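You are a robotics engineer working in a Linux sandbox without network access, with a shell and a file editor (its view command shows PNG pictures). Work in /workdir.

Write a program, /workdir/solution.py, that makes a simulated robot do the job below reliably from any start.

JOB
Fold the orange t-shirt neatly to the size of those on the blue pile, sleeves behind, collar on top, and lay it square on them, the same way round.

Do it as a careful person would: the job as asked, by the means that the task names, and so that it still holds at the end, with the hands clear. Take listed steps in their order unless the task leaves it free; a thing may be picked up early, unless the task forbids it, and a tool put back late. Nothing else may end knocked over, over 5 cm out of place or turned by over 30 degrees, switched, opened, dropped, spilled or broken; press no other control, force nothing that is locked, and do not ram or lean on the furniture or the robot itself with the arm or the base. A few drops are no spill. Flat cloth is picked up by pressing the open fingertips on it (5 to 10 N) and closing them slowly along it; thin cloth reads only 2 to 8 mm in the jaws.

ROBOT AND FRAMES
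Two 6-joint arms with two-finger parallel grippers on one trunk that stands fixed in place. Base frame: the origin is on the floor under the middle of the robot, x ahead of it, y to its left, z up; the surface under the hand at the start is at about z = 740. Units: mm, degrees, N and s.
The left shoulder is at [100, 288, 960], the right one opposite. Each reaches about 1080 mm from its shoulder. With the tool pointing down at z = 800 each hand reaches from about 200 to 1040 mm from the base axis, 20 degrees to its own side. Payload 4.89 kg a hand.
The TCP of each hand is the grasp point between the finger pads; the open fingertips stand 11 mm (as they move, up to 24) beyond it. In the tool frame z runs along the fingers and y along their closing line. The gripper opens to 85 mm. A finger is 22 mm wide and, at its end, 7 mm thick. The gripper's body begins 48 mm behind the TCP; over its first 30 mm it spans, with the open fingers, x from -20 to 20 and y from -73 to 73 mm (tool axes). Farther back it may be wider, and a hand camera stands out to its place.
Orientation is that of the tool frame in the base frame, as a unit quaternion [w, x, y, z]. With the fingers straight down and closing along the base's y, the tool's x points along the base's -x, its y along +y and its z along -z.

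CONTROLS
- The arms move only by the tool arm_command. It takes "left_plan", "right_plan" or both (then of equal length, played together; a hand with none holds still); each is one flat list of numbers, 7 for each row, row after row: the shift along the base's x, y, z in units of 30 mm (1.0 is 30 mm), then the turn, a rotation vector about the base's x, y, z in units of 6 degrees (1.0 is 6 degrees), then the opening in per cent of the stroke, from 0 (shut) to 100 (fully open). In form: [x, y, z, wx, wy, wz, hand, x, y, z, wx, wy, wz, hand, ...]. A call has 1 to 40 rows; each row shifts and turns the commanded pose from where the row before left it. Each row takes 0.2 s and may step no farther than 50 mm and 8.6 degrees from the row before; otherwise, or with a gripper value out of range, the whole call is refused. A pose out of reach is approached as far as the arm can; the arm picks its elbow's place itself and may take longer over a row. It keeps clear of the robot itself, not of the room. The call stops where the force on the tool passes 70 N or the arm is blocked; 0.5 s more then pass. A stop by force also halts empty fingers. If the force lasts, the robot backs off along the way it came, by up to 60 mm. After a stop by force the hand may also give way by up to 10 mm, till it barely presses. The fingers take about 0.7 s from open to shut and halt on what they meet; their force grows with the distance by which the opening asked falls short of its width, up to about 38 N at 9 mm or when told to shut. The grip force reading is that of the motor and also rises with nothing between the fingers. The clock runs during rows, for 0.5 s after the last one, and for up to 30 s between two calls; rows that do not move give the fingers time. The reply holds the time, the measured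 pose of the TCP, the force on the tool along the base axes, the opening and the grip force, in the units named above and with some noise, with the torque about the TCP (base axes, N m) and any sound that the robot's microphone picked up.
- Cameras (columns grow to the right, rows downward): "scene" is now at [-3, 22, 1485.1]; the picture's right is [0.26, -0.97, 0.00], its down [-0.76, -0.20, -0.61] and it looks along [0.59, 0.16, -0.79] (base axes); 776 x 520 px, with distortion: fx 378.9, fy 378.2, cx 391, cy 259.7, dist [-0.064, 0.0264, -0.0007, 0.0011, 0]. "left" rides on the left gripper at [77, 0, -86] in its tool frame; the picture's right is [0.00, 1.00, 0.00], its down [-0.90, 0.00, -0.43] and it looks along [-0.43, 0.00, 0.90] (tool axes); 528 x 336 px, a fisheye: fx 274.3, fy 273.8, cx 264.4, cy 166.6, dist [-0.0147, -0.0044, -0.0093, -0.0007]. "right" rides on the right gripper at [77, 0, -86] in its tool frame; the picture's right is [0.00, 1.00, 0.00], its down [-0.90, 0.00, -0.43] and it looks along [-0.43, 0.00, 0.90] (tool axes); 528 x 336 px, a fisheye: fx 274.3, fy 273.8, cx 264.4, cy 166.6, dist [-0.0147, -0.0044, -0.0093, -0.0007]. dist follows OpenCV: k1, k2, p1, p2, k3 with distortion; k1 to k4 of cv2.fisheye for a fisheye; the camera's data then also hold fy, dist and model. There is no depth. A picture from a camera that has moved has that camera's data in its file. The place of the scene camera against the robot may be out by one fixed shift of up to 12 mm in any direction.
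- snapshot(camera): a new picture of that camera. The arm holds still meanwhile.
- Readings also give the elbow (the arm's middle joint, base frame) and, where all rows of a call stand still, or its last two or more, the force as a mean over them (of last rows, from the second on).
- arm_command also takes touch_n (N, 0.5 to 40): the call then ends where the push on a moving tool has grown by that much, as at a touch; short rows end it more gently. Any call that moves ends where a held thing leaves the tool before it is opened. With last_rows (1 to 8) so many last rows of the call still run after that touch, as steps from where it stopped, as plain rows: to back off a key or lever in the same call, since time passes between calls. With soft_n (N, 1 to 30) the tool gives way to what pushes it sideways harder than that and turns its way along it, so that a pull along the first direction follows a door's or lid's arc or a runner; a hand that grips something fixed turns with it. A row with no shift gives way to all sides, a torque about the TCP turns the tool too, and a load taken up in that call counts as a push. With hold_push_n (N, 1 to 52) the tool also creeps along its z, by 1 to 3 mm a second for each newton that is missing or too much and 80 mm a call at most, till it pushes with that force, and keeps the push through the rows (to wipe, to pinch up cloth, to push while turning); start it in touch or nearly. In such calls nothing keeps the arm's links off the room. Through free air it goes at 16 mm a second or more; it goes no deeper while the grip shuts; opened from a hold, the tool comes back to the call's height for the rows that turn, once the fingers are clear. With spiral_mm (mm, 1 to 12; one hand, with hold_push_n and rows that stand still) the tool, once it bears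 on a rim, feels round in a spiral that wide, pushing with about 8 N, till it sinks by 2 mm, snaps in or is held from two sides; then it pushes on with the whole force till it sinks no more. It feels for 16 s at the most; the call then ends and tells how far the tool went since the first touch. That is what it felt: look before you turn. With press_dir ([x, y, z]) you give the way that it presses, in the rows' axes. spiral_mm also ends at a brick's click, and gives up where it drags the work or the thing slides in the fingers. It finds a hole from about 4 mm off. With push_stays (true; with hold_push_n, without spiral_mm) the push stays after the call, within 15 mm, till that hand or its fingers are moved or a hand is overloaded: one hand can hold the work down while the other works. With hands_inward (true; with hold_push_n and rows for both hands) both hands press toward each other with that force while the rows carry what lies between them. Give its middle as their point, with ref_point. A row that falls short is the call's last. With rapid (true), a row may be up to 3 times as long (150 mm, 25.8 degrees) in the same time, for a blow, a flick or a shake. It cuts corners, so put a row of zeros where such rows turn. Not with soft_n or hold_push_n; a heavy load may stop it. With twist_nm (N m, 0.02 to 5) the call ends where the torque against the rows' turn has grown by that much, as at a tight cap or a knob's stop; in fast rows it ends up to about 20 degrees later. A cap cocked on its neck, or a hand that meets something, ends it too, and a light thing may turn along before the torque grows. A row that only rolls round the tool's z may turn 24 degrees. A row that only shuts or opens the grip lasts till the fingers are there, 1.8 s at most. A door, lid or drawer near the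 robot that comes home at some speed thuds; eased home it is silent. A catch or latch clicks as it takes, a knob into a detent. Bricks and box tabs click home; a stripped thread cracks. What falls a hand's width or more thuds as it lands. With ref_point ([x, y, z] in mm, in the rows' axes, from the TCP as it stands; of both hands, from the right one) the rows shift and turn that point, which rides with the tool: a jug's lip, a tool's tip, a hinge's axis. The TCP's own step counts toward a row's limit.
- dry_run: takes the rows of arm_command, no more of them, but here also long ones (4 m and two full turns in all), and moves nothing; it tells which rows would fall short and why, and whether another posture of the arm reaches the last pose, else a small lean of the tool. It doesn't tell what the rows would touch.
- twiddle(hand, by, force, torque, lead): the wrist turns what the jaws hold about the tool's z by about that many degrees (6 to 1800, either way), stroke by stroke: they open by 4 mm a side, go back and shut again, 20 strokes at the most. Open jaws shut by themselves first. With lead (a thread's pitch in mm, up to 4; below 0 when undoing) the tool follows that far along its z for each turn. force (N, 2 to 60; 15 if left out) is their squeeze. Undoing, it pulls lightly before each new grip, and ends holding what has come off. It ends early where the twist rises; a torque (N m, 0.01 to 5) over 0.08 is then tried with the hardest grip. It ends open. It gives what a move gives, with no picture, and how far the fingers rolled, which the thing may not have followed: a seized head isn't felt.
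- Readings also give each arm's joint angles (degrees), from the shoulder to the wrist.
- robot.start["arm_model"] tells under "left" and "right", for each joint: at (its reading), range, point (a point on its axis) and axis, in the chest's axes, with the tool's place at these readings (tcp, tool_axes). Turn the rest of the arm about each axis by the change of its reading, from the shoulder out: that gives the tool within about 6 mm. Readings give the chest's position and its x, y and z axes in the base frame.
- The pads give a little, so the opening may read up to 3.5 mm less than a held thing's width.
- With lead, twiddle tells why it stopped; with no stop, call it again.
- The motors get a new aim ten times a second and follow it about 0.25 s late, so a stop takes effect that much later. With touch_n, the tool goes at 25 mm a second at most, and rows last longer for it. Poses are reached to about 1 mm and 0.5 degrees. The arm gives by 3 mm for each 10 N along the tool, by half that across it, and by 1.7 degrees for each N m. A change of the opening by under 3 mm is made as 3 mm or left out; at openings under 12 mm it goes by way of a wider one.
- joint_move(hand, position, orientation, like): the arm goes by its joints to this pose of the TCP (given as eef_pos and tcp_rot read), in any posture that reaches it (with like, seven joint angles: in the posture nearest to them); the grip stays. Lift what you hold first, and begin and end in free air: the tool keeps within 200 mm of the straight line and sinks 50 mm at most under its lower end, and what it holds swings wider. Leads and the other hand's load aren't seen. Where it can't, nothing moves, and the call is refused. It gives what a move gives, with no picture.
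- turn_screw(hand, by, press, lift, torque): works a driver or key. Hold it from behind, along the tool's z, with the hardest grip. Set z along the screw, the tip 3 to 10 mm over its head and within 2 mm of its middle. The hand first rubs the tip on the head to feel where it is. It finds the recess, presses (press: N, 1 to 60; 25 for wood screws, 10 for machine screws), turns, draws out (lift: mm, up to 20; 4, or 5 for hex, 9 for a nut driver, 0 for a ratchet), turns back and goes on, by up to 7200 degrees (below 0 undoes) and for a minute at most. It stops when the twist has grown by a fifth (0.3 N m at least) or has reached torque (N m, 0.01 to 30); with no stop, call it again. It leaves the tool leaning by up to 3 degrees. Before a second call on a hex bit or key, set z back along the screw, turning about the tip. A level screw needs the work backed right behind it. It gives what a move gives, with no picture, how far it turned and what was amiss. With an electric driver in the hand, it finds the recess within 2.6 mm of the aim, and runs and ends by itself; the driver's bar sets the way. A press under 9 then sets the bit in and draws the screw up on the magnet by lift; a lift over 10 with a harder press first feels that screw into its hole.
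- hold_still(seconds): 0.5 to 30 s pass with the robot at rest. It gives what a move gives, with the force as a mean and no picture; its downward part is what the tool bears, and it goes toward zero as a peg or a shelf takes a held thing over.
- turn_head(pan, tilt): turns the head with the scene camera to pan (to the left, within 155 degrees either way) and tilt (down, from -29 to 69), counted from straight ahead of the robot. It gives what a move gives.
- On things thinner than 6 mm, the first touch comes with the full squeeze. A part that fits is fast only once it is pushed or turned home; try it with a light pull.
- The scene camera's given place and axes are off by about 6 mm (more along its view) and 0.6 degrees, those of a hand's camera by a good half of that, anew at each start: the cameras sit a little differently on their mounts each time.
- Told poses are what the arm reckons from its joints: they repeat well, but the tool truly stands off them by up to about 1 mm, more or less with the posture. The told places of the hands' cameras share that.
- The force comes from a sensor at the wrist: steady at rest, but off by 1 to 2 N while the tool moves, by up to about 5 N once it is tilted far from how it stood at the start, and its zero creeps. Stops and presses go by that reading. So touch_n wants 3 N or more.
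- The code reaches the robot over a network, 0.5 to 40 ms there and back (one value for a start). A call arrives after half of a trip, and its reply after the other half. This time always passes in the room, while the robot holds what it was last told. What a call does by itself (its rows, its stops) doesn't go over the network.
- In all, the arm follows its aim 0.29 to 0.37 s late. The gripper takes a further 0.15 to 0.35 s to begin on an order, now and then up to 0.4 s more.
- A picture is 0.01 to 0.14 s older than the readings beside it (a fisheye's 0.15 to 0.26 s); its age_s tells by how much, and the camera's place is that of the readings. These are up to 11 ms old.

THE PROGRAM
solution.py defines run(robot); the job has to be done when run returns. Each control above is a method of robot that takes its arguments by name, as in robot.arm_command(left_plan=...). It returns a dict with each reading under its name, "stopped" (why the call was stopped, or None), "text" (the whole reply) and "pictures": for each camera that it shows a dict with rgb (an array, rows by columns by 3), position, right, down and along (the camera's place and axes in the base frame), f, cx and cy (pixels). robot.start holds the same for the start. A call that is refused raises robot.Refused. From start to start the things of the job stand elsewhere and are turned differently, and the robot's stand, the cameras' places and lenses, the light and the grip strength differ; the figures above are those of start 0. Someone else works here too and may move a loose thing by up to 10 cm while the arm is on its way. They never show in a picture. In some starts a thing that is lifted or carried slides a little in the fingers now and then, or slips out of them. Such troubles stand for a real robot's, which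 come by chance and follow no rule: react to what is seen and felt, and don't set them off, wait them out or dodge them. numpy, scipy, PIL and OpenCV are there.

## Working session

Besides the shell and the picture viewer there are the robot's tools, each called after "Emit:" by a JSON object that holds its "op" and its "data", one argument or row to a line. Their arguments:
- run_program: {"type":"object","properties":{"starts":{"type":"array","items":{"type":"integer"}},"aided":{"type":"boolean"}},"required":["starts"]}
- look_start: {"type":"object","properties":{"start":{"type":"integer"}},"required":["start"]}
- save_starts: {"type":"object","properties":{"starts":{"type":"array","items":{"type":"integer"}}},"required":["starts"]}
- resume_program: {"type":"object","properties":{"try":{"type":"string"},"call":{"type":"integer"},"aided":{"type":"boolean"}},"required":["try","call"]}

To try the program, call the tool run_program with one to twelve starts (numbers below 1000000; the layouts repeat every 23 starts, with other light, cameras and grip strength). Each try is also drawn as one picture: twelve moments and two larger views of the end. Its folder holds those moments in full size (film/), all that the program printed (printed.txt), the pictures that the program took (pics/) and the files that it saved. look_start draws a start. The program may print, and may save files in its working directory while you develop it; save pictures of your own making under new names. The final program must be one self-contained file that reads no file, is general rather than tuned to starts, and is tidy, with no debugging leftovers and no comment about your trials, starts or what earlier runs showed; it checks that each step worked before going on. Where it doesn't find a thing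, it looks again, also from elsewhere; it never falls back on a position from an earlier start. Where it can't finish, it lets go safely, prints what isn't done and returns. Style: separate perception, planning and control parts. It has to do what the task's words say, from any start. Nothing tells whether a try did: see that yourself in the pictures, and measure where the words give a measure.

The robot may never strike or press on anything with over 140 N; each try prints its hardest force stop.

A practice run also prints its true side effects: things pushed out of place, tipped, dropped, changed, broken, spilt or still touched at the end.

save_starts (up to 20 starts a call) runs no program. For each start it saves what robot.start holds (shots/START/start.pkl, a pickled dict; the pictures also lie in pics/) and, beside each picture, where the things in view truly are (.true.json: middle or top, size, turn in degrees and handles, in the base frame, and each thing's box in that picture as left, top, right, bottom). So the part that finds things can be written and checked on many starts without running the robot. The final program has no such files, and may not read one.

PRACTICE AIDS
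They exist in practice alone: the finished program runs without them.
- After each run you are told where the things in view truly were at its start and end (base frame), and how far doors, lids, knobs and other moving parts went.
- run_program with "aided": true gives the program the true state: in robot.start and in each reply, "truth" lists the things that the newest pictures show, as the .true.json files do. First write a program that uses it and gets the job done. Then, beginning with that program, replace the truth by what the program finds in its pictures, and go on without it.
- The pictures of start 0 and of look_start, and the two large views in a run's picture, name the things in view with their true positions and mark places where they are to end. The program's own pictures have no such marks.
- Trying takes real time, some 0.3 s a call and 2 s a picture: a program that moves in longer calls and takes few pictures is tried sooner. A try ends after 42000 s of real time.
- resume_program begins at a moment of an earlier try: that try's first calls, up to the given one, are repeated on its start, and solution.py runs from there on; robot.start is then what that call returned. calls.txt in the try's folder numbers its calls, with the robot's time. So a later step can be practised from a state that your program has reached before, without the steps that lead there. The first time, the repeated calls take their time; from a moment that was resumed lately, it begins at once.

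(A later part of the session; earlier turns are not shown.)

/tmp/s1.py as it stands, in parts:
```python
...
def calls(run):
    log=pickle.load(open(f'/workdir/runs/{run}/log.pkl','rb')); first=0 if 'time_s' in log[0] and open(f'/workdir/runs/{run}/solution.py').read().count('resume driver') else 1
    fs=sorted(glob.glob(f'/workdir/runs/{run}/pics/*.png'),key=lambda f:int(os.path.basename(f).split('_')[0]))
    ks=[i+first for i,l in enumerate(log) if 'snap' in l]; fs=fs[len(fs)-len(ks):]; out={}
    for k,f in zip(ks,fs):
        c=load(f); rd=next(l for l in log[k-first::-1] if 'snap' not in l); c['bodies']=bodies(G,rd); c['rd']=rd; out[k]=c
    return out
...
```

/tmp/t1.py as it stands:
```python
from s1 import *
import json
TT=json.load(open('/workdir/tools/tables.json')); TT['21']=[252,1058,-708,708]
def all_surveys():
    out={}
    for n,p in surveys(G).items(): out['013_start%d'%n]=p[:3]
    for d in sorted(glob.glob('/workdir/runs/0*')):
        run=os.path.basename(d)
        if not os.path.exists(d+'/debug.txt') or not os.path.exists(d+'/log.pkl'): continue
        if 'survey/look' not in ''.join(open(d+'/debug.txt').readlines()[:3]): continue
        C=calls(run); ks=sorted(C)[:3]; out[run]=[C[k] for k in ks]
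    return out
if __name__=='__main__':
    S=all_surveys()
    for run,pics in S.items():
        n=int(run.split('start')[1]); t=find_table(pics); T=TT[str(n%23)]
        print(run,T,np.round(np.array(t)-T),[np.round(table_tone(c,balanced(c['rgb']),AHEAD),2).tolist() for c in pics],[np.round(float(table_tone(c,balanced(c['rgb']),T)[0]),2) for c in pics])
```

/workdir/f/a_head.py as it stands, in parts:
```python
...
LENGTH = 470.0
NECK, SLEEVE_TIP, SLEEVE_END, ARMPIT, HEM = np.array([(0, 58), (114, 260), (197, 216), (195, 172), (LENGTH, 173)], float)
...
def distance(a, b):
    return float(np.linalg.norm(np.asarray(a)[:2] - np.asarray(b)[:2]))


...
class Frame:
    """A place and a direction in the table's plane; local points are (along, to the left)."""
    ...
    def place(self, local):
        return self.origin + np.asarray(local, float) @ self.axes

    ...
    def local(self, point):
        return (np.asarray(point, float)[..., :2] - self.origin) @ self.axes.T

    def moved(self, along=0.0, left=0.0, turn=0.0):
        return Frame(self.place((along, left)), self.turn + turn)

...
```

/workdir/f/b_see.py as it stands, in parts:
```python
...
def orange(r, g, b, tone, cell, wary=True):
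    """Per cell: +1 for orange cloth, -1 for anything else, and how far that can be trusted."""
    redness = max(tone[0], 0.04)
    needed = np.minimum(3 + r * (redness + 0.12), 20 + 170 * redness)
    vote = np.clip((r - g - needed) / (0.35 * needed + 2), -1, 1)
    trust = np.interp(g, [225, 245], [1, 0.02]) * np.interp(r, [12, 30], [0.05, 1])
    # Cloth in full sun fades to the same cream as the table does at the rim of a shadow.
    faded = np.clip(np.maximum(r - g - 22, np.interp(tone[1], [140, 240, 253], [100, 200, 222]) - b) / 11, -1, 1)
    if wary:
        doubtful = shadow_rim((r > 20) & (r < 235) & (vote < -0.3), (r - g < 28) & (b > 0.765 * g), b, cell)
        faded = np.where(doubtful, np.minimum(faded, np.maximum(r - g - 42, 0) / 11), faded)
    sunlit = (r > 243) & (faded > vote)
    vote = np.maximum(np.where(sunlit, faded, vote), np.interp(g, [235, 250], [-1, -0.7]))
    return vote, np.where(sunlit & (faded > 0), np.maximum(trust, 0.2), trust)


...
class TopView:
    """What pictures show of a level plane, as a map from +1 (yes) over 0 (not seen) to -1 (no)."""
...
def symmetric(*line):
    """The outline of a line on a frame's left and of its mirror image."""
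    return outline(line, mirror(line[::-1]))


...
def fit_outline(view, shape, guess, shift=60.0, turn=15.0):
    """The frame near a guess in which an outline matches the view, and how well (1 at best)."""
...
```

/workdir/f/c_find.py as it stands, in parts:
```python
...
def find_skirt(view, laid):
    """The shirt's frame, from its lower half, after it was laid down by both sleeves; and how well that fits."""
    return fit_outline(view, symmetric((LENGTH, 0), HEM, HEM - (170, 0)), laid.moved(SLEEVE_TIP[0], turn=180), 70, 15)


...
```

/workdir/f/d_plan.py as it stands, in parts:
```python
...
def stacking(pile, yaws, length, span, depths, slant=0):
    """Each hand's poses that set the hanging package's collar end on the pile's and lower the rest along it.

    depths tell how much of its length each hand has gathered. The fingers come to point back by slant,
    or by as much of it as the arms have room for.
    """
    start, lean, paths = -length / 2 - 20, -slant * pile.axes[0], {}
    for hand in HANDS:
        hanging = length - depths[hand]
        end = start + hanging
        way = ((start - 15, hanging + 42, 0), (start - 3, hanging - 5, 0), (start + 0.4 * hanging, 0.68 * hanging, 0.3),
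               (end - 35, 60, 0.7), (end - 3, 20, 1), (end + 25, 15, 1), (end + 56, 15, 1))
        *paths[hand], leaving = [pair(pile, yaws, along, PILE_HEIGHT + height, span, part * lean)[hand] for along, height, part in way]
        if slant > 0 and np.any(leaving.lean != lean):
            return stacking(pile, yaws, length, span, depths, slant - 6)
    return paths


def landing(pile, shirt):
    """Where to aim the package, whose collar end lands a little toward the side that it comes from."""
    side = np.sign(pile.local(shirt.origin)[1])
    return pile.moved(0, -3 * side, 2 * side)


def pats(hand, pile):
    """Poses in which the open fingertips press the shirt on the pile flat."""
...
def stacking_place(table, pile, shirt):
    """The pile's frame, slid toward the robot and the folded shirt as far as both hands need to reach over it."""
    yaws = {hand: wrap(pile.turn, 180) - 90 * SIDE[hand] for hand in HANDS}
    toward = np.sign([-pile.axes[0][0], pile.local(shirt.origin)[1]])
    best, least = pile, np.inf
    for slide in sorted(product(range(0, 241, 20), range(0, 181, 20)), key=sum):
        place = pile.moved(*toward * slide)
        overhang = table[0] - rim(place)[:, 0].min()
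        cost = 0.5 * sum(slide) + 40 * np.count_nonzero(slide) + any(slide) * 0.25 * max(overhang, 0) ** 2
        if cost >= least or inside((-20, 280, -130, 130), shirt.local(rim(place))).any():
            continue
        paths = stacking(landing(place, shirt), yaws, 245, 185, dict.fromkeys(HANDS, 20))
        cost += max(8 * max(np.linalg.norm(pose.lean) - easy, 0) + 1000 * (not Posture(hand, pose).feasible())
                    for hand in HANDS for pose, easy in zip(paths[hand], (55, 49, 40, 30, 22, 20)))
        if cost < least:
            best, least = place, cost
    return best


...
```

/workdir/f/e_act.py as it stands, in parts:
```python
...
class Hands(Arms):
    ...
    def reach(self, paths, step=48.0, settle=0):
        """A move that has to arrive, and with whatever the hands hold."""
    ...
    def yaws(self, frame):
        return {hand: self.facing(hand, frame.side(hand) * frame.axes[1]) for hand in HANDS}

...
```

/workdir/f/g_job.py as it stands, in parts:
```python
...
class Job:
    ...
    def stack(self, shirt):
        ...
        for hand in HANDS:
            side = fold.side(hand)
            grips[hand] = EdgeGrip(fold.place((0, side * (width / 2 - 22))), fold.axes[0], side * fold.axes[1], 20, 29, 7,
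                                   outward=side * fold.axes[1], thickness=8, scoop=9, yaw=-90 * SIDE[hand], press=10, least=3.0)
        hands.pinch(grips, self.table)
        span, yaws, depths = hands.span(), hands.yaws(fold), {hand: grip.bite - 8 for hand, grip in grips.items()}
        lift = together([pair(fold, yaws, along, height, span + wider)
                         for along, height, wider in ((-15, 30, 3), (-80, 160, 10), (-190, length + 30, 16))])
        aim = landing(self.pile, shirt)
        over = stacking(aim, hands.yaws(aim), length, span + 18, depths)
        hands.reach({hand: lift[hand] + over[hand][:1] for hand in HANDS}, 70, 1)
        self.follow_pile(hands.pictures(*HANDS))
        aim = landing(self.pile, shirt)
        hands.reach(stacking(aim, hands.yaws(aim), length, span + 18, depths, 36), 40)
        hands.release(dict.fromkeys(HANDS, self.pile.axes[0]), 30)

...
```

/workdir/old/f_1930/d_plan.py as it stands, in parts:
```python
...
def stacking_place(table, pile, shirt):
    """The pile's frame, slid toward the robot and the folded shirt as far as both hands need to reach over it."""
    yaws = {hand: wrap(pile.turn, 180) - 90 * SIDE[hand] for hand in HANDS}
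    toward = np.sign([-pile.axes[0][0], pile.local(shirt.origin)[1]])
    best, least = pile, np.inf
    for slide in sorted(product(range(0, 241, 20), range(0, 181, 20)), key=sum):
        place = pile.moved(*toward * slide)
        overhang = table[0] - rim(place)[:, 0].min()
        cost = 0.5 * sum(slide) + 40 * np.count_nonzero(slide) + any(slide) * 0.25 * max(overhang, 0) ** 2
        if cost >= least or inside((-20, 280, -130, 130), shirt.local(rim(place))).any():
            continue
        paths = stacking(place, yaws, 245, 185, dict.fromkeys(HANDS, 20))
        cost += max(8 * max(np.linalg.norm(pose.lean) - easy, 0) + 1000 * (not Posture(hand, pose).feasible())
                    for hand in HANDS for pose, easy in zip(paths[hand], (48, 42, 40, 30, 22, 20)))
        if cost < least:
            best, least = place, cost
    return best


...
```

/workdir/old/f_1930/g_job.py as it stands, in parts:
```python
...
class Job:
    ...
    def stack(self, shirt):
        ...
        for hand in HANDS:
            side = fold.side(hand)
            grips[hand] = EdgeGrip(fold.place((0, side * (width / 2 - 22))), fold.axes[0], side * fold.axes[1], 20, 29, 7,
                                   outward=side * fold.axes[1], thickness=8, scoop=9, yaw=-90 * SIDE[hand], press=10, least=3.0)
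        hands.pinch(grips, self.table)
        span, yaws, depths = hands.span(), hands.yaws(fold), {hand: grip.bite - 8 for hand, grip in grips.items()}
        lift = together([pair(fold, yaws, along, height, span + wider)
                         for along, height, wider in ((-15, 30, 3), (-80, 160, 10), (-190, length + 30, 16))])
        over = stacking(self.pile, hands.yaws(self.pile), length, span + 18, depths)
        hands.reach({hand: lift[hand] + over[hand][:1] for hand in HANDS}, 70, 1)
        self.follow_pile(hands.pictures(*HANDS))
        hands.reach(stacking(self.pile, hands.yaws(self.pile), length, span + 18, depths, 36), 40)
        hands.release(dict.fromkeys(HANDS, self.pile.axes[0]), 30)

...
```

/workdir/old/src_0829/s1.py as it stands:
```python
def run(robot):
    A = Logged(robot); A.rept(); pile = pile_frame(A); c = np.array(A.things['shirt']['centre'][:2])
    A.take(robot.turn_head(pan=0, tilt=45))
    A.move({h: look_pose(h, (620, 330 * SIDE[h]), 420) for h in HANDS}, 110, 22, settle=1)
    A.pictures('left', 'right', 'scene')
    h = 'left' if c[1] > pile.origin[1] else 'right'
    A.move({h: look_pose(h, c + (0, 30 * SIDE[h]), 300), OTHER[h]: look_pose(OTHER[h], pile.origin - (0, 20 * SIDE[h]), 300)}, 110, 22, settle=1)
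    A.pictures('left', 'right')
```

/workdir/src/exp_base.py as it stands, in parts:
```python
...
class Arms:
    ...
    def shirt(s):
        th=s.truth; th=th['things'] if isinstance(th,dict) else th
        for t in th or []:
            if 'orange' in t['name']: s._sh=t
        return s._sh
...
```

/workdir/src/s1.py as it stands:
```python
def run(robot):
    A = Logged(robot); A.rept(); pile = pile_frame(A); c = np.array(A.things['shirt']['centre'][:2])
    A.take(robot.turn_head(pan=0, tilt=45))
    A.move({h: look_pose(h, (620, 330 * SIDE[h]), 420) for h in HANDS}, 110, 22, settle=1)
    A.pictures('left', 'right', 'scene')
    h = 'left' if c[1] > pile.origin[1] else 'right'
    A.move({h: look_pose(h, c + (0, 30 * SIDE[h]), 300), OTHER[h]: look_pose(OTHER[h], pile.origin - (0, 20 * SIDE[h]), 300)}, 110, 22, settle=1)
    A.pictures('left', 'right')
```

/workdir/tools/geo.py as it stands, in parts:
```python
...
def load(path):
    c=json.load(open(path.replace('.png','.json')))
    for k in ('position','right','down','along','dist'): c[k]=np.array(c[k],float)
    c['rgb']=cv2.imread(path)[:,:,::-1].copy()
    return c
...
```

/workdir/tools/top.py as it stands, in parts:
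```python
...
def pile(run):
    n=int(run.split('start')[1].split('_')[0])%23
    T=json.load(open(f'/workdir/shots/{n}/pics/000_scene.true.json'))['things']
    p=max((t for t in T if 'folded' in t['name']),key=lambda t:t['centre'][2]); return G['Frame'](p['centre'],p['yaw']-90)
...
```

```bash
cd /workdir; for s in 73 42; do echo == $s; cat runs/030_start$s/printed.txt | head -30; grep -n "find_skirt\|find_sleeves\|>>>" runs/030_start$s/debug.txt; done; cat /tmp/t10.py; cat /tmp/t11.py
```

```text
== 73
#27 Setback: the shirt did not open out.
#79 Setback: the shirt's collar does not lie flat.
#79 cut
29:      find_skirt (F(509,-90,375.0),0.00722)
30:      find_sleeves None
33:>>> Setback: the shirt did not open out.
57:      find_skirt (F(457,90,344.4),0.52)
58:      find_sleeves {l:([948.8,131.3],[0.8,0.6]),r:([623.2,-243.3],[-0.0,-1.0])}
74:      find_skirt (F(1143,10,179.7),0.577)
89:>>> Setback: the shirt's collar does not lie flat.
90:>>> cut
== 42
#41 Setback: the shirt's hem does not lie flat.
#67 Setback: the shirt did not open out.
#67 cut
29:      find_skirt (F(489,113,358.5),0.362)
30:      find_sleeves {l:([939.1,273.7],[0.7,0.8]),r:([673.1,-94.4],[-0.0,-1.0])}
46:      find_skirt (F(1202,52,180.8),0.212)
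47:>>> Setback: the shirt's hem does not lie flat.
70:      find_skirt (F(494,114,350.0),0.183)
71:      find_sleeves None
74:>>> Setback: the shirt did not open out.
75:>>> cut
from t1 import *
R=[]
for d in sorted(glob.glob('/workdir/runs/02[7-9]*')+glob.glob('/workdir/runs/03*')):
    run=os.path.basename(d)
    if not os.path.exists(d+'/debug.txt'): continue
    L=open(d+'/debug.txt').read().split('\n'); log=pickle.load(open(d+'/log.pkl','rb'))
    for i,l in enumerate(L):
        if 'The shirt measures' not in l: continue
        j=max(k for k in range(i) if 'measure_folded' in L[k]); k=int(L[max(k for k in range(j) if L[k][:1]=='#')].split()[0][1:])+1
        pile=[f for kk,f in found(run,'measure_pile') if kk<k][-1]
        sh=pl=None
        for e in log[:k+2]:
            T=e.get('truth') if 'snap' in e else None
            T=(T['things'] if isinstance(T,dict) else T) or []
            for t in T:
                if 'orange' in t['name']: sh=t
                elif t['centre'][2]>765: pl=t
        if sh is None: continue
        P=Frame(pl['centre'],pile.turn+wrap(pl['yaw']+90-pile.turn,180)); c=P.local(np.array(sh['corners'])); 
        a=np.sort(c[:,0]); b=np.sort(c[:,1]); e=np.array([a[:2].mean()+122,a[2:].mean()-122,b[:2].mean()+107.5,b[2:].mean()-107.5])
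        tw=wrap(angle(c[1]-c[0]),90); side='B' if pile.origin[1]>0 else 'A'
        R.append((side,*e,tw,*P.local(sh['centre']),*(P.local(sh['neck'])+(122,0))))
        print(run,side,'edges',e.round(),'size %d %d'%(244+e[1]-e[0],215+e[3]-e[2]),'twist %.1f'%tw,'(pile turn err %.1f)'%(pile.turn-P.turn),'centroid',P.local(sh['centre']).round(),'neck',(P.local(sh['neck'])+(122,0)).round(),'open',sh['lies_open'],'|',l[22:70])
for s in 'AB':
    A=np.array([r[1:] for r in R if r[0]==s]); print(s,A.mean(0).round(1),A.std(0).round(1))
from t1 import *
ims=[]
def panel(run,ks,mid,R=420,frames=()):
    C=calls(run); n=int(run.split('start')[1]); T=tuple(TT[str(n%23)]); v=TopView([C[k] for k in ks],around(mid,R),T,cell=1.7)
    W=np.array([l[2] for l in v.layers]); Cc=np.array([l[0] for l in v.layers]); im=np.clip(np.take_along_axis(Cc,W.argmax(0)[None,...,None],0)[0],0,255)[...,::-1].astype(np.uint8).copy()
    m=cv2.cvtColor(((v.map+1)*127).astype(np.uint8),cv2.COLOR_GRAY2BGR)
    cv2.putText(im,run+str(ks),(4,14),0,.5,(255,0,0)); ims.extend([im,m])
if __name__=='__main__':
    a=sys.argv[1:]
    for x in a:
        run,ks,mx,my=x.split(','); panel(run,list(map(int,ks.split('+'))),(int(mx),int(my)))
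    save(ims,4)
```

```bash
cd /workdir; python3 - <<'E'
import re
p='f/b_see.py'; s=open(p).read()
s=s.replace("np.interp(tone[1], [140, 240, 253], [100, 200, 222])","np.interp(tone[1], [140, 240, 252, 254], [100, 200, 222, 238])")
open(p,'w').write(s)
E
cat /tmp/t1.py | head -20; cat tools/ev.py
cat > /tmp/u1.py <<'E'
from t1 import *
import json
cases=[]
for d in sorted(glob.glob('/workdir/runs/02[1-9]*')+glob.glob('/workdir/runs/03*')):
    run=os.path.basename(d)
    if not os.path.exists(d+'/debug.txt'): continue
    L=open(d+'/debug.txt').read().split('\n'); n=int(run.split('start')[1]); T=tuple(TT[str(n%23)]); C=None
    for i,l in enumerate(L):
        if 'find_skirt' not in l: continue
        js=[k for k in range(i) if re.search(r'take_(sleeves|hem)/lay',L[k])]
        if not js: continue
        j=js[-1]; step='sleeves' if 'sleeves' in L[j] else 'hem'
        tips=[np.array(json.loads(x),float)[:2] for x in re.findall(r'\| (\[[-\d,]+\])',L[j])]
        j0=max(k for k in range(j) if L[k][:1]=='#'); t0=[np.array(json.loads(x),float)[:2] for x in re.findall(r'\| (\[[-\d,]+\])',L[j0])]
        mid=(tips[0]+tips[1])/2; laid=Frame(mid,0 if mid[0]>(t0[0][0]+t0[1][0])/2 else 180)
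        k=int(L[max(k for k in range(i) if L[k][:1]=='#')].split()[0][1:])+1
        C=C or calls(run); pics=[C[k]] if step=='sleeves' else [C[k],C[k+1]]
        t=[x for x in L[j:i] if 'truth' in x]; cs=np.array(json.loads(t[-1].split()[1])) if t else None
        cases.append((run,k,step,T,laid.origin,laid.turn,tips,[{kk:v for kk,v in p.items()} for p in pics],cs,l.strip()))
pickle.dump(cases,open('/tmp/u1.pkl','wb')); print(len(cases))
E
cd /tmp; python3 u1.py
```

```text
from s1 import *
import json
TT=json.load(open('/workdir/tools/tables.json')); TT['21']=[252,1058,-708,708]
def all_surveys():
    out={}
    for n,p in surveys(G).items(): out['013_start%d'%n]=p[:3]
    for d in sorted(glob.glob('/workdir/runs/0*')):
        run=os.path.basename(d)
        if not os.path.exists(d+'/debug.txt') or not os.path.exists(d+'/log.pkl'): continue
        if 'survey/look' not in ''.join(open(d+'/debug.txt').readlines()[:3]): continue
        C=calls(run); ks=sorted(C)[:3]; out[run]=[C[k] for k in ks]
    return out
if __name__=='__main__':
    S=all_surveys()
    for run,pics in S.items():
        n=int(run.split('start')[1]); t=find_table(pics); T=TT[str(n%23)]
        print(run,T,np.round(np.array(t)-T),[np.round(table_tone(c,balanced(c['rgb']),AHEAD),2).tolist() for c in pics],[np.round(float(table_tone(c,balanced(c['rgb']),T)[0]),2) for c in pics])
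import sys,glob,numpy as np,cv2,pickle,os
sys.path.insert(0,'/workdir/tools')
from rec import bodies,run_pics,draw,start_pics
from surv import surveys,truth,mosaic
from montage import montage
from geo import load
np.set_printoptions(precision=2,suppress=True,linewidth=200)
def final():
    G={}; exec(''.join(open(f).read() for f in sorted(glob.glob('/workdir/f/[a-y]_*.py'))),G)
    if 'Posture' not in G: exec(open('/workdir/src/p2_kin.py').read(),G)
    return G
def save(ims,cols,name='a'): cv2.imwrite(f'/workdir/view/{name}.png',montage(ims,cols))
106
```

```bash
cd /tmp; cat > u2.py <<'E'
from t1 import *
cases=pickle.load(open('/tmp/u1.pkl','rb'))
shape=symmetric((LENGTH, 0), HEM, HEM - (170, 0))
for run,k,step,T,o,turn,tips,pics,cs,l in cases:
    laid=Frame(o,turn); v=TopView(pics,T,T)
    a,ma=fit_outline(v,shape,laid.moved(114,turn=180),70,15)
    b,mb=fit_outline(v,shape,laid.moved(150,turn=180),91,15)
    tr=None if cs is None else laid.local(cs[:2].mean(0)).round()
    print(run,k,step,'old',laid.local(a.origin).round(),'%.2f'%ma,'new',laid.local(b.origin).round(),'%.2f'%mb,'true hem',tr,'found hem',laid.local(b.place((LENGTH,0))).round(), 'DIFF' if distance(a.origin,b.origin)>15 else '', '|',l[11:])
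E
python3 u2.py
```

```text
021_start27 27 sleeves old [157.  13.] 0.44 new [157.  13.] 0.44 true hem [-87. 111.] found hem [-306.  -70.]  | (F(477,-81,372.0),0.255)
021_start27 38 hem old [155.   3.] 0.73 new [155.   3.] 0.73 true hem [-304.   67.] found hem [-309.   79.]  | (F(1133,17,170.6),0.723)
021_start27 75 sleeves old [164.  53.] 0.42 new [164.  51.] 0.42 true hem [-90. 137.] found hem [-296.  -45.]  | (F(460,-32,372.2),0.361)
021_start27 87 hem old [116. -20.] 0.69 new [116. -20.] 0.69 true hem [-346.   27.] found hem [-351.   26.]  | (F(1095,-6,174.3),0.707)
021_start27 126 sleeves old [178.  90.] 0.33 new [196.   7.] 0.43 true hem [-49. 113.] found hem [-264.  -92.] DIFF | (F(453,-97,372.2),0.232)
021_start30 59 sleeves old [ 155. -222.] 0.27 new [ 199. -109.] 0.45 true hem [-110. -190.] found hem [-237.   66.] DIFF | (F(932,-262,159.3),0.275)
022_start34 27 sleeves old [161.  -2.] 0.76 new [161.  -2.] 0.76 true hem [-295.  -70.] found hem [-305.  -62.]  | (F(272,10,367.4),0.763)
022_start34 39 hem old [136. -12.] 0.72 new [136. -11.] 0.75 true hem [-315.   95.] found hem [-323.   90.]  | (F(919,-1,167.7),0.763)
023_start26 26 sleeves old [125.  86.] 0.01 new [211. -23.] 0.06 true hem [-92. 105.] found hem [-257.   19.] DIFF | (F(312,255,375.0),0.00639)
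023_start26 40 sleeves old [178.  -7.] 0.53 new [178.  -6.] 0.53 true hem [-84. 105.] found hem [-288.  -68.]  | (F(247,360,367.3),0.532)
023_start26 50 hem old [153.   2.] 0.73 new [153.   2.] 0.73 true hem [-304.   59.] found hem [-314.   61.]  | (F(928,353,172.7),0.735)
023_start26 90 sleeves old [145. -15.] 0.86 new [145. -15.] 0.86 true hem [-319.  -13.] found hem [-325.   -7.]  | (F(281,367,359.0),0.862)
023_start26 102 hem old [123.   8.] 0.62 new [123.   8.] 0.63 true hem [-334.   15.] found hem [-347.   14.]  | (F(899,360,179.3),0.631)
023_start30 27 sleeves old [161.  28.] 0.54 new [161.  29.] 0.54 true hem [-102.  110.] found hem [-301.  -56.]  | (F(935,-15,190.6),0.559)
023_start30 38 hem old [153.  30.] 0.63 new [153.  30.] 0.63 true hem [-300.   58.] found hem [-316.   63.]  | (F(271,-54,352.5),0.635)
024_start47 28 sleeves old [172. -38.] 0.68 new [172. -38.] 0.68 true hem [-290.  -67.] found hem [-297.  -76.]  | (F(305,321,364.6),0.679)
024_start47 49 sleeves old [164. -16.] 0.67 new [164. -17.] 0.67 true hem [-290.  -63.] found hem [-303.  -71.]  | (F(314,299,366.9),0.676)
024_start47 76 sleeves old [163. -26.] 0.63 new [163. -26.] 0.63 true hem [-298.  -65.] found hem [-304.  -77.]  | (F(315,308,366.6),0.637)
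024_start50 26 sleeves old [153.  43.] 0.56 new [154.  39.] 0.54 true hem [-88.  92.] found hem [-298.  -91.]  | (F(480,-29,376.4),0.557)
024_start50 37 hem old [157.  16.] 0.66 new [156.  12.] 0.67 true hem [-294.   96.] found hem [-307.   90.]  | (F(1140,28,170.9),0.671)
026_start65 28 sleeves old [158.   6.] 0.55 new [158.   5.] 0.58 true hem [-293.  -87.] found hem [-303.  -85.]  | (F(512,115,370.5),0.609)
026_start65 38 hem old [154.   6.] 0.66 new [154.   9.] 0.66 true hem [-310.   54.] found hem [-313.   55.]  | (F(1177,123,174.2),0.688)
026_start65 81 sleeves old [162.  39.] 0.42 new [162.  41.] 0.42 true hem [-82. 145.] found hem [-299.  -54.]  | (F(508,76,371.9),0.422)
026_start65 93 hem old [115. -16.] 0.74 new [115. -16.] 0.74 true hem [-353.   14.] found hem [-354.   22.]  | (F(1135,93,174.3),0.765)
026_start70 27 sleeves old [158.  11.] 0.68 new [158.  11.] 0.68 true hem [-290.  -85.] found hem [-303.  -77.]  | (F(320,269,370.5),0.709)
026_start70 37 hem old [170. -16.] 0.78 new [170. -16.] 0.78 true hem [-292.   40.] found hem [-298.   32.]  | (F(998,265,174.0),0.794)
026_start70 97 sleeves old [160. -54.] 0.52 new [160. -55.] 0.52 true hem [ -77. -178.] found hem [-296.   61.]  | (F(318,333,345.9),0.523)
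026_start70 110 hem old [111. -33.] 0.83 new [111. -33.] 0.83 true hem [-354.  -12.] found hem [-359.  -21.]  | (F(939,248,178.6),0.782)
027_start43 26 sleeves old [134.  28.] 0.53 new [134.  28.] 0.53 true hem [-90. 118.] found hem [-325.  -77.]  | (F(908,28,192.9),0.529)
027_start43 38 hem old [155.  13.] 0.75 new [155.  13.] 0.75 true hem [-310.   59.] found hem [-312.   68.]  | (F(270,-12,353.2),0.75)
027_start59 27 sleeves old [166. -15.] 0.65 new [166. -17.] 0.70 true hem [-283.  -93.] found hem [-299.  -79.]  | (F(258,83,368.1),0.669)
027_start59 37 hem old [146.   5.] 0.77 new [146.   4.] 0.77 true hem [-308.   68.] found hem [-321.   58.]  | (F(921,75,173.5),0.777)
028_start33 28 sleeves old [165. -27.] 0.81 new [165. -28.] 0.81 true hem [-298.  -73.] found hem [-303.  -74.]  | (F(940,-321,185.6),0.807)
028_start33 39 hem old [159.  11.] 0.63 new [159.  11.] 0.64 true hem [-304.   51.] found hem [-310.   41.]  | (F(265,-319,356.1),0.735)
028_start44 26 sleeves old [142.  37.] 0.44 new [142.  36.] 0.44 true hem [-92. 119.] found hem [-319.  -55.]  | (F(917,-97,191.2),0.437)
028_start44 38 hem old [159.  14.] 0.72 new [159.  14.] 0.72 true hem [-306.   63.] found hem [-308.   66.]  | (F(263,-150,354.1),0.718)
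028_start46 29 sleeves old [174. -25.] 0.60 new [174. -24.] 0.61 true hem [-284.  -76.] found hem [-292.  -82.]  | (F(251,325,366.8),0.662)
028_start46 40 hem old [160.  38.] 0.62 new [160.  38.] 0.62 true hem [-297.   60.] found hem [-309.   76.]  | (F(935,337,175.3),0.622)
028_start49 26 sleeves old [119. 102.] 0.01 new [143.  76.] 0.02 true hem [-134.   79.] found hem [-319.   -7.] DIFF | (F(294,265,372.7),0.0158)
028_start49 39 sleeves old [167.   8.] 0.75 new [167.   8.] 0.75 true hem [-300.  -62.] found hem [-298.  -60.]  | (F(258,346,368.3),0.747)
028_start49 50 hem old [168.  -6.] 0.76 new [168.  -6.] 0.76 true hem [-292.   50.] found hem [-299.   47.]  | (F(942,347,173.6),0.76)
029_start37 26 sleeves old [178. -38.] 0.41 new [194.  13.] 0.45 true hem [-115.  105.] found hem [-276.   28.] DIFF | (F(246,129,350.9),0.419)
029_start37 37 hem old [148.  15.] 0.61 new [148.  15.] 0.61 true hem [-313.   68.] found hem [-318.   76.]  | (F(922,106,172.5),0.616)
029_start37 135 sleeves old [115. -88.] 0.03 new [ 192. -199.] 0.15 true hem [   1. -252.] found hem [-240.  -15.] DIFF | (F(307,174,347.9),0.0268)
029_start37 149 sleeves old [111. -94.] 0.02 new [ 197. -191.] 0.18 true hem [   0. -256.] found hem [-236.   -9.] DIFF | (F(315,185,347.4),0.0248)
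029_start37 175 sleeves old [168.  79.] 0.14 new [240. 121.] 0.32 true hem [-120.  193.] found hem [-205.  -30.] DIFF | (F(262,17,375.4),0.14)
029_start37 188 sleeves old [167.  84.] 0.12 new [210. 137.] 0.18 true hem [-108.  190.] found hem [-222.  -47.] DIFF | (F(259,4,377.8),0.116)
029_start38 42 sleeves old [132. -99.] 0.02 new [ 212. -225.] 0.11 true hem [-122.  141.] found hem [-233.  -73.] DIFF | (F(300,106,347.6),0.0164)
029_start38 55 sleeves old [177.   9.] 0.89 new [177.   9.] 0.89 true hem [-292.   52.] found hem [-292.   48.]  | (F(249,-9,355.2),0.891)
029_start38 67 hem old [143. -19.] 0.77 new [143. -19.] 0.77 true hem [-313.  -40.] found hem [-327.  -35.]  | (F(917,-19,181.9),0.776)
029_start38 105 sleeves old [166.  46.] 0.52 new [166.  45.] 0.52 true hem [-105.  144.] found hem [-294.  -49.]  | (F(259,-46,371.7),0.517)
029_start38 117 hem old [131.   2.] 0.81 new [131.   2.] 0.81 true hem [-329.   32.] found hem [-338.   35.]  | (F(906,2,175.9),0.812)
029_start39 26 sleeves old [121. 126.] 0.28 new [148.  30.] 0.45 true hem [-84.  98.] found hem [-304.  -97.] DIFF | (F(304,61,376.4),0.279)
029_start39 37 hem old [163.  19.] 0.73 new [163.  19.] 0.73 true hem [-291.   77.] found hem [-304.   78.]  | (F(939,205,172.5),0.753)
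029_start41 27 sleeves old [149.   7.] 0.04 new [150.  14.] 0.04 true hem [-74. 130.] found hem [-320.   14.]  | (F(859,-104,175.0),0.037)
029_start41 40 sleeves old [149. -21.] 0.06 new [143. -12.] 0.05 true hem [-90. 120.] found hem [-327.    9.]  | (F(859,-111,175.0),0.0375)
029_start41 66 sleeves old [149.  55.] 0.09 new [149.  -0.] 0.06 true hem [-112. -164.] found hem [-321.    0.] DIFF | (F(857,-136,172.5),0.0359)
029_start41 80 sleeves old [149.  50.] 0.10 new [143.  -5.] 0.05 true hem [-114. -167.] found hem [-327.   16.] DIFF | (F(860,-184,165.0),0.0301)
029_start41 106 sleeves old [183.  22.] 0.43 new [190.  94.] 0.51 true hem [-80. 144.] found hem [-268.  -15.] DIFF | (F(962,-8,188.3),0.461)
029_start41 118 hem old [106. -27.] 0.79 new [106. -27.] 0.79 true hem [-360.   -8.] found hem [-364.  -13.]  | (F(318,-39,358.2),0.794)
029_start41 157 sleeves old [128. -26.] 0.72 new [128. -26.] 0.72 true hem [-336.   -4.] found hem [-341.    6.]  | (F(903,-92,176.2),0.763)
029_start41 171 hem old [131.  12.] 0.83 new [131.  12.] 0.83 true hem [-330.  -21.] found hem [-337.  -22.]  | (F(294,-78,364.2),0.829)
029_start41 210 sleeves old [126.  -7.] 0.73 new [126.  -7.] 0.73 true hem [-322.   -1.] found hem [-344.   -4.]  | (F(901,-73,179.8),0.764)
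029_start41 223 hem old [127.   9.] 0.82 new [127.   9.] 0.82 true hem [-336.  -13.] found hem [-342.  -15.]  | (F(298,-75,362.8),0.821)
029_start45 27 sleeves old [165.  -4.] 0.89 new [165.  -4.] 0.89 true hem [-296.  -83.] found hem [-298.  -84.]  | (F(417,138,369.8),0.883)
029_start45 38 hem old [165.  -0.] 0.87 new [165.  -1.] 0.87 true hem [-293.   71.] found hem [-300.   69.]  | (F(1098,133,171.6),0.867)
029_start52 27 sleeves old [199. -73.] 0.75 new [200. -78.] 0.75 true hem [-250.  -65.] found hem [-270.  -62.]  | (F(226,139,358.8),0.745)
029_start52 56 sleeves old [199. -48.] 0.80 new [199. -52.] 0.81 true hem [-265.  -41.] found hem [-271.  -39.]  | (F(227,115,359.0),0.801)
029_start52 77 sleeves old [178. -14.] 0.81 new [178. -14.] 0.81 true hem [-286.  -47.] found hem [-291.  -43.]  | (F(248,80,363.6),0.811)
029_start53 27 sleeves old [156.  32.] 0.45 new [155.  32.] 0.45 true hem [-90. 114.] found hem [-306.  -58.]  | (F(930,-10,191.1),0.453)
029_start53 38 hem old [154.  -2.] 0.75 new [154.  -1.] 0.75 true hem [-308.   62.] found hem [-312.   59.]  | (F(271,-42,352.7),0.75)
029_start53 142 sleeves old [ 98. 138.] 0.03 new [164.   7.] 0.03 true hem [-102. -166.] found hem [-306.    7.] DIFF | (F(938,-26,180.2),0.0768)
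029_start53 155 sleeves old [170.  63.] 0.09 new [171.   4.] 0.04 true hem [-103. -169.] found hem [-299.    7.] DIFF | (F(945,-29,179.0),0.0975)
029_start53 180 sleeves old [127.   6.] 0.75 new [127.   6.] 0.75 true hem [-336.   25.] found hem [-342.   30.]  | (F(902,-88,176.9),0.751)
029_start53 192 hem old [139.  14.] 0.76 new [139.  14.] 0.76 true hem [-324.  -21.] found hem [-329.  -32.]  | (F(286,-107,365.5),0.757)
030_start28 27 sleeves old [151.  -5.] 0.42 new [152.  -4.] 0.42 true hem [-93. 111.] found hem [-315.  -61.]  | (F(270,149,372.3),0.417)
030_start28 39 hem old [165.  -5.] 0.84 new [165.  -5.] 0.84 true hem [-292.   61.] found hem [-300.   63.]  | (F(940,178,171.6),0.841)
030_start31 26 sleeves old [150.  34.] 0.47 new [150.  34.] 0.47 true hem [-84. 114.] found hem [-312.  -56.]  | (F(924,-45,191.1),0.481)
030_start31 38 hem old [162.  31.] 0.71 new [162.  31.] 0.71 true hem [-300.   52.] found hem [-308.   52.]  | (F(263,-111,357.4),0.714)
030_start32 27 sleeves old [113. 104.] 0.01 new [234. -41.] 0.06 true hem [-75. 111.] found hem [-236.  -17.] DIFF | (F(414,-35,375.0),0.00568)
030_start32 53 sleeves old [174. -97.] 0.20 new [220.  85.] 0.34 true hem [-139.  202.] found hem [-233.  -37.] DIFF | (F(359,179,345.7),0.185)
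030_start32 79 sleeves old [164. -53.] 0.52 new [164. -55.] 0.52 true hem [-109. -170.] found hem [-290.   65.]  | (F(364,122,345.4),0.521)
030_start32 92 hem old [ 99. -11.] 0.65 new [ 99. -11.] 0.65 true hem [-368.   -9.] found hem [-371.  -15.]  | (F(977,56,180.4),0.662)
030_start35 26 sleeves old [186.  -4.] 0.77 new [186.  -4.] 0.77 true hem [-278.  -17.] found hem [-284.  -15.]  | (F(239,235,361.4),0.773)
030_start35 36 hem old [183.  22.] 0.78 new [183.  22.] 0.78 true hem [-280.   13.] found hem [-287.   11.]  | (F(959,249,180.8),0.796)
030_start40 27 sleeves old [172.  16.] 0.51 new [172.  19.] 0.51 true hem [-78.  95.] found hem [-292.  -54.]  | (F(254,156,368.5),0.512)
030_start40 38 hem old [156.  15.] 0.71 new [156.  14.] 0.71 true hem [-308.   68.] found hem [-311.   67.]  | (F(931,187,173.6),0.711)
030_start41 27 sleeves old [146.   9.] 0.40 new [146.   9.] 0.40 true hem [-74. 116.] found hem [-317.  -71.]  | (F(921,-59,189.5),0.412)
030_start41 38 hem old [146. -11.] 0.57 new [146. -11.] 0.57 true hem [-297.   29.] found hem [-318.   67.]  | (F(279,-55,350.5),0.573)
030_start41 68 sleeves old [157. -24.] 0.76 new [157. -24.] 0.76 true hem [-299.    3.] found hem [-313.    1.]  | (F(931,-89,177.3),0.794)
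030_start41 80 hem old [141.  14.] 0.83 new [141.  14.] 0.83 true hem [-324.   23.] found hem [-329.   23.]  | (F(283,-81,358.9),0.832)
030_start42 26 sleeves old [184.   4.] 0.36 new [210. -13.] 0.88 true hem [-260.    1.] found hem [-259.   10.] DIFF | (F(489,113,358.5),0.362)
030_start42 40 hem old [184. -46.] 0.21 new [185. -39.] 0.21 true hem [-77. 140.] found hem [-284.  -63.]  | (F(1202,52,180.8),0.212)
030_start42 66 sleeves old [177.  -6.] 0.18 new [241. -48.] 0.59 true hem [-118. -167.] found hem [-214.   70.] DIFF | (F(494,114,350.0),0.183)
030_start48 27 sleeves old [164.  23.] 0.51 new [164.  22.] 0.51 true hem [-82. 104.] found hem [-297.  -68.]  | (F(363,70,371.3),0.518)
030_start48 38 hem old [159.  -9.] 0.73 new [159.  -9.] 0.73 true hem [-299.   75.] found hem [-303.   80.]  | (F(1036,84,168.9),0.726)
030_start52 28 sleeves old [176. -25.] 0.80 new [176. -25.] 0.80 true hem [-282.  -75.] found hem [-292.  -68.]  | (F(296,93,365.3),0.8)
030_start52 39 hem old [164.  10.] 0.66 new [164.   9.] 0.67 true hem [-298.   54.] found hem [-304.   46.]  | (F(987,78,175.6),0.667)
030_start57 26 sleeves old [131. 102.] 0.02 new [239. 104.] 0.11 true hem [-130.   77.] found hem [-223.   17.] DIFF | (F(343,-176,375.0),0.0603)
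030_start57 53 sleeves old [182. -16.] 0.51 new [181. -67.] 0.52 true hem [-103. -172.] found hem [-270.   65.] DIFF | (F(246,18,350.7),0.508)
030_start57 67 hem old [114.  14.] 0.77 new [114.  14.] 0.77 true hem [-349.    2.] found hem [-356.   -3.]  | (F(892,15,182.0),0.766)
030_start70 27 sleeves old [178.  34.] 0.44 new [178.  34.] 0.44 true hem [-64.  88.] found hem [-285.  -49.]  | (F(300,245,370.4),0.435)
030_start70 38 hem old [165.   5.] 0.80 new [165.   5.] 0.80 true hem [-294.   80.] found hem [-299.   82.]  | (F(993,284,170.5),0.803)
030_start73 26 sleeves old [113. 104.] 0.01 new [244. -19.] 0.16 true hem [-152.   93.] found hem [-226.   -6.] DIFF | (F(509,-90,375.0),0.00722)
030_start73 51 sleeves old [165. -76.] 0.52 new [165. -77.] 0.52 true hem [-125. -164.] found hem [-287.   50.]  | (F(457,90,344.4),0.52)
030_start73 65 hem old [104.  -1.] 0.56 new [104.  -1.] 0.56 true hem [-358.   10.] found hem [-366.   -2.]  | (F(1143,10,179.7),0.577)
```

```bash
cd /workdir; python3 - <<'E'
def sub(p,a,b,n=1):
    s=open(p).read(); assert s.count(a)>=1,(p,a); assert n is None or s.count(a)==n,(p,a,s.count(a)); open(p,'w').write(s.replace(a,b))
sub('f/c_find.py',"laid.moved(SLEEVE_TIP[0], turn=180), 70, 15)","laid.moved((SLEEVE_TIP[0] + SLEEVE_END[0]) / 2, turn=180), 70, 15)")
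sub('f/d_plan.py','''def landing(pile, shirt):
    """Where to aim the package, whose collar end lands a little toward the side that it comes from."""
    side = np.sign(pile.local(shirt.origin)[1])
    return pile.moved(0, -3 * side, 2 * side)


''','')
sub('f/d_plan.py',"stacking(landing(place, shirt), yaws,","stacking(place, yaws,")
sub('f/d_plan.py',"start, lean, paths = -length / 2 - 20,","start, lean, paths = -length / 2 - 26,")
sub('f/g_job.py','''        aim = landing(self.pile, shirt)
        over = stacking(aim, hands.yaws(aim), length, span + 18, depths)
''','''        over = stacking(self.pile, hands.yaws(self.pile), length, span + 18, depths)
''')
sub('f/g_job.py','''        aim = landing(self.pile, shirt)
        hands.reach(stacking(aim, hands.yaws(aim), length, span + 18, depths, 36), 40)
''','''        hands.reach(stacking(self.pile, hands.yaws(self.pile), length, span + 18, depths, 36), 40)
''')
E
cd /tmp; python3 t10.py; sed -i 's/laid.moved(150,turn=180),91,15/laid.moved(155.5,turn=180),70,15/' u2.py; python3 u2.py | grep DIFF
```

```text
027_start43 B edges [38.  2.  4. -9.] size 208 201 twist 2.4 (pile turn err -0.7) centroid [19.  7.] neck [12. -0.] open 0.28 |  236 by 223 mm and lies within 12 mm of the pile
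027_start59 A edges [31.  8. 22.  6.] size 220 198 twist -12.8 (pile turn err -1.9) centroid [23. 12.] neck [16. 28.] open 0.29 |  244 by 235 mm and lies within 19 mm of the pile
028_start33 B edges [41.  8.  1. -7.] size 210 206 twist 10.1 (pile turn err -0.9) centroid [18.  5.] neck [ 8. 18.] open 0.28 |  239 by 215 mm and lies within 8 mm of the pile'
028_start44 B edges [30.  6. 11.  0.] size 220 204 twist -2.4 (pile turn err -1.0) centroid [19.  2.] neck [13. 12.] open 0.29 |  240 by 222 mm and lies within 5 mm of the pile'
028_start46 A edges [ 33.  15.   6. -23.] size 226 186 twist -6.7 (pile turn err -1.9) centroid [29. -5.] neck [27.  8.] open 0.28 |  234 by 213 mm and lies within 19 mm of the pile
028_start49 A edges [35.  4. 27.  0.] size 212 188 twist 1.4 (pile turn err -0.1) centroid [18. 18.] neck [12. 16.] open 0.27 |  230 by 210 mm and lies within 16 mm of the pile
029_start37 A edges [ 17.   4.  11. -28.] size 230 175 twist 7.0 (pile turn err -2.6) centroid [22. -4.] neck [17.  6.] open 0.27 |  245 by 204 mm and lies within 9 mm of the pile'
029_start38 A edges [43. 14. 18.  4.] size 214 201 twist -10.4 (pile turn err -1.8) centroid [30.  9.] neck [20. 31.] open 0.28 |  236 by 223 mm and lies within 17 mm of the pile
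029_start39 A edges [26.  5. 17. -6.] size 222 191 twist -6.4 (pile turn err -1.9) centroid [19.  8.] neck [10. 19.] open 0.28 |  241 by 211 mm and lies within 7 mm of the pile'
029_start41 B edges [31.  5. 14.  7.] size 217 208 twist -5.9 (pile turn err -2.3) centroid [17. 10.] neck [10. 19.] open 0.3 |  240 by 230 mm and lies within 14 mm of the pile
029_start45 A edges [32. -6.  4. -2.] size 205 209 twist 2.7 (pile turn err -1.2) centroid [9. 5.] neck [ 7. -3.] open 0.29 |  236 by 219 mm and lies within 6 mm of the pile'
029_start53 B edges [39.  8. 17. -1.] size 212 197 twist -2.4 (pile turn err -1.3) centroid [20.  6.] neck [14. -6.] open 0.27 |  237 by 212 mm and lies within 10 mm of the pile
030_start28 A edges [30.  1. 16.  6.] size 215 204 twist -4.6 (pile turn err -1.5) centroid [16. 16.] neck [ 7. 26.] open 0.28 |  242 by 218 mm and lies within 10 mm of the pile
030_start31 B edges [50. 20. 17. -7.] size 213 191 twist -2.7 (pile turn err -2.3) centroid [31. 10.] neck [22. 20.] open 0.27 |  235 by 212 mm and lies within 21 mm of the pile
030_start32 A edges [14. -4. 17.  4.] size 226 202 twist -5.1 (pile turn err -2.1) centroid [10.  6.] neck [13.  6.] open 0.28 |  235 by 223 mm and lies within 10 mm of the pile
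030_start35 A edges [35. 11. 19.  6.] size 220 202 twist -2.1 (pile turn err -1.8) centroid [22. 15.] neck [14. 33.] open 0.29 |  237 by 215 mm and lies within 12 mm of the pile
030_start40 A edges [28. -0. 10. -5.] size 215 199 twist -2.4 (pile turn err -1.1) centroid [16.  4.] neck [11. 13.] open 0.27 |  232 by 211 mm and lies within 10 mm of the pile
030_start41 B edges [43.  6.  8. -5.] size 207 201 twist -1.0 (pile turn err -1.4) centroid [22. -0.] neck [18.  5.] open 0.28 |  238 by 215 mm and lies within 16 mm of the pile
030_start48 A edges [31.  3. 20. -1.] size 216 194 twist 3.4 (pile turn err -1.7) centroid [22.  7.] neck [10. 24.] open 0.28 |  239 by 210 mm and lies within 9 mm of the pile'
030_start52 A edges [28.  8. 20. -2.] size 223 192 twist -4.8 (pile turn err -1.5) centroid [21.  7.] neck [10.  0.] open 0.28 |  242 by 210 mm and lies within 7 mm of the pile'
030_start57 A edges [18.  1. 19.  3.] size 227 198 twist -8.3 (pile turn err -1.7) centroid [15. 11.] neck [11. -0.] open 0.29 |  237 by 227 mm and lies within 12 mm of the pile
030_start70 A edges [18. -4. 25.  0.] size 221 190 twist -2.0 (pile turn err -2.0) centroid [ 8. 11.] neck [ 5. 10.] open 0.27 |  242 by 209 mm and lies within 12 mm of the pile
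A [28.1  4.  16.8 -2.5 -3.4 18.5  7.9 12.8 14.4] [ 7.8  6.2  6.3  9.8  5.2  6.4  6.3  5.5 11.4]
B [38.9  8.1 10.4 -3.  -0.3 20.8  5.7 13.8  9.5] [6.6 5.2 5.7 5.2 4.8 4.5 3.6 4.5 9.6]
021_start30 59 sleeves old [ 155. -222.] 0.27 new [ 201. -106.] 0.51 true hem [-110. -190.] found hem [-232.   76.] DIFF | (F(932,-262,159.3),0.275)
023_start26 26 sleeves old [125.  86.] 0.01 new [210. -22.] 0.06 true hem [-92. 105.] found hem [-258.   19.] DIFF | (F(312,255,375.0),0.00639)
028_start49 26 sleeves old [119. 102.] 0.01 new [225.  -8.] 0.06 true hem [-134.   79.] found hem [-244.   16.] DIFF | (F(294,265,372.7),0.0158)
029_start37 26 sleeves old [178. -38.] 0.41 new [191.  -8.] 0.46 true hem [-115.  105.] found hem [-278.   31.] DIFF | (F(246,129,350.9),0.419)
029_start37 135 sleeves old [115. -88.] 0.03 new [ 194. -211.] 0.12 true hem [   1. -252.] found hem [-248.  -51.] DIFF | (F(307,174,347.9),0.0268)
029_start37 149 sleeves old [111. -94.] 0.02 new [ 196. -209.] 0.14 true hem [   0. -256.] found hem [-247.  -53.] DIFF | (F(315,185,347.4),0.0248)
029_start37 175 sleeves old [168.  79.] 0.14 new [192.  99.] 0.17 true hem [-120.  193.] found hem [-255.  -46.] DIFF | (F(262,17,375.4),0.14)
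029_start37 188 sleeves old [167.  84.] 0.12 new [195. 129.] 0.16 true hem [-108.  190.] found hem [-238.  -53.] DIFF | (F(259,4,377.8),0.116)
029_start38 42 sleeves old [132. -99.] 0.02 new [149. -76.] 0.02 true hem [-122.  141.] found hem [-314.    7.] DIFF | (F(300,106,347.6),0.0164)
029_start41 66 sleeves old [149.  55.] 0.09 new [148.  -0.] 0.06 true hem [-112. -164.] found hem [-322.    0.] DIFF | (F(857,-136,172.5),0.0359)
029_start41 106 sleeves old [183.  22.] 0.43 new [189.  95.] 0.51 true hem [-80. 144.] found hem [-268.  -15.] DIFF | (F(962,-8,188.3),0.461)
029_start53 142 sleeves old [ 98. 138.] 0.03 new [169.   4.] 0.03 true hem [-102. -166.] found hem [-300.    0.] DIFF | (F(938,-26,180.2),0.0768)
029_start53 155 sleeves old [170.  63.] 0.09 new [169.   5.] 0.05 true hem [-103. -169.] found hem [-300.    7.] DIFF | (F(945,-29,179.0),0.0975)
030_start32 27 sleeves old [113. 104.] 0.01 new [152.  55.] 0.01 true hem [-75. 111.] found hem [-314.   -5.] DIFF | (F(414,-35,375.0),0.00568)
030_start32 53 sleeves old [174. -97.] 0.20 new [210. 140.] 0.32 true hem [-139.  202.] found hem [-238.   -3.] DIFF | (F(359,179,345.7),0.185)
030_start42 26 sleeves old [184.   4.] 0.36 new [210. -13.] 0.88 true hem [-260.    1.] found hem [-259.   10.] DIFF | (F(489,113,358.5),0.362)
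030_start42 40 hem old [184. -46.] 0.21 new [211.  58.] 0.22 true hem [-77. 140.] found hem [-243.  -65.] DIFF | (F(1202,52,180.8),0.212)
030_start42 66 sleeves old [177.  -6.] 0.18 new [ 212. -156.] 0.35 true hem [-118. -167.] found hem [-240.  -28.] DIFF | (F(494,114,350.0),0.183)
030_start57 26 sleeves old [131. 102.] 0.02 new [218.   1.] 0.08 true hem [-130.   77.] found hem [-252.    1.] DIFF | (F(343,-176,375.0),0.0603)
030_start57 53 sleeves old [182. -16.] 0.51 new [181. -68.] 0.52 true hem [-103. -172.] found hem [-270.   65.] DIFF | (F(246,18,350.7),0.508)
030_start73 26 sleeves old [113. 104.] 0.01 new [235.  16.] 0.15 true hem [-152.   93.] found hem [-233.  -21.] DIFF | (F(509,-90,375.0),0.00722)
```

```bash
cd /tmp; cat s9.py; python3 s9.py 030_start70 030_start48 030_start28 030_start52 030_start31
```

```text
from s1 import *
rows=[]
def lines(run): return open(f'/workdir/runs/{run}/debug.txt').read().split('\n')
def rect(im,k,m,col): cv2.rectangle(im,(int(k*(160-107.5-m)),int(k*(170-122-m))),(int(k*(160+107.5+m)),int(k*(170+122+m))),col,1)
for run in sys.argv[1:]:
    C=calls(run); ims=[]; k=1.4
    kk,f=list(found(run,'find_halved'))[-1]; im=local_image([C[kk+1],C[kk+2]],f,(-70,390,-310,310)); im=cv2.resize(im,(641,476)); cv2.putText(im,run,(4,14),0,.5,(255,0,0)); ims.append(im)
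    M=list(found(run,'measure_folded')); pile=list(found(run,'measure_pile'))[-1][1]
    for (kk,f),h in ((M[-2],12),((M[-1][0],pile),55)):
        im=cv2.resize(local_image([C[kk+1]],f,(-170,170,-160,160),h),None,fx=k,fy=k,interpolation=cv2.INTER_CUBIC); rect(im,k,0,(255,0,0))
        if h>20: rect(im,k,15,(0,200,0))
        ims.append(im)
    ims.append(cv2.resize(C[max(C)]['rgb'][20:320,100:428,::-1],(520,476),interpolation=cv2.INTER_CUBIC))
    rows.append(np.hstack(ims))
cv2.imwrite('/workdir/view/a.png',np.vstack(rows))
```

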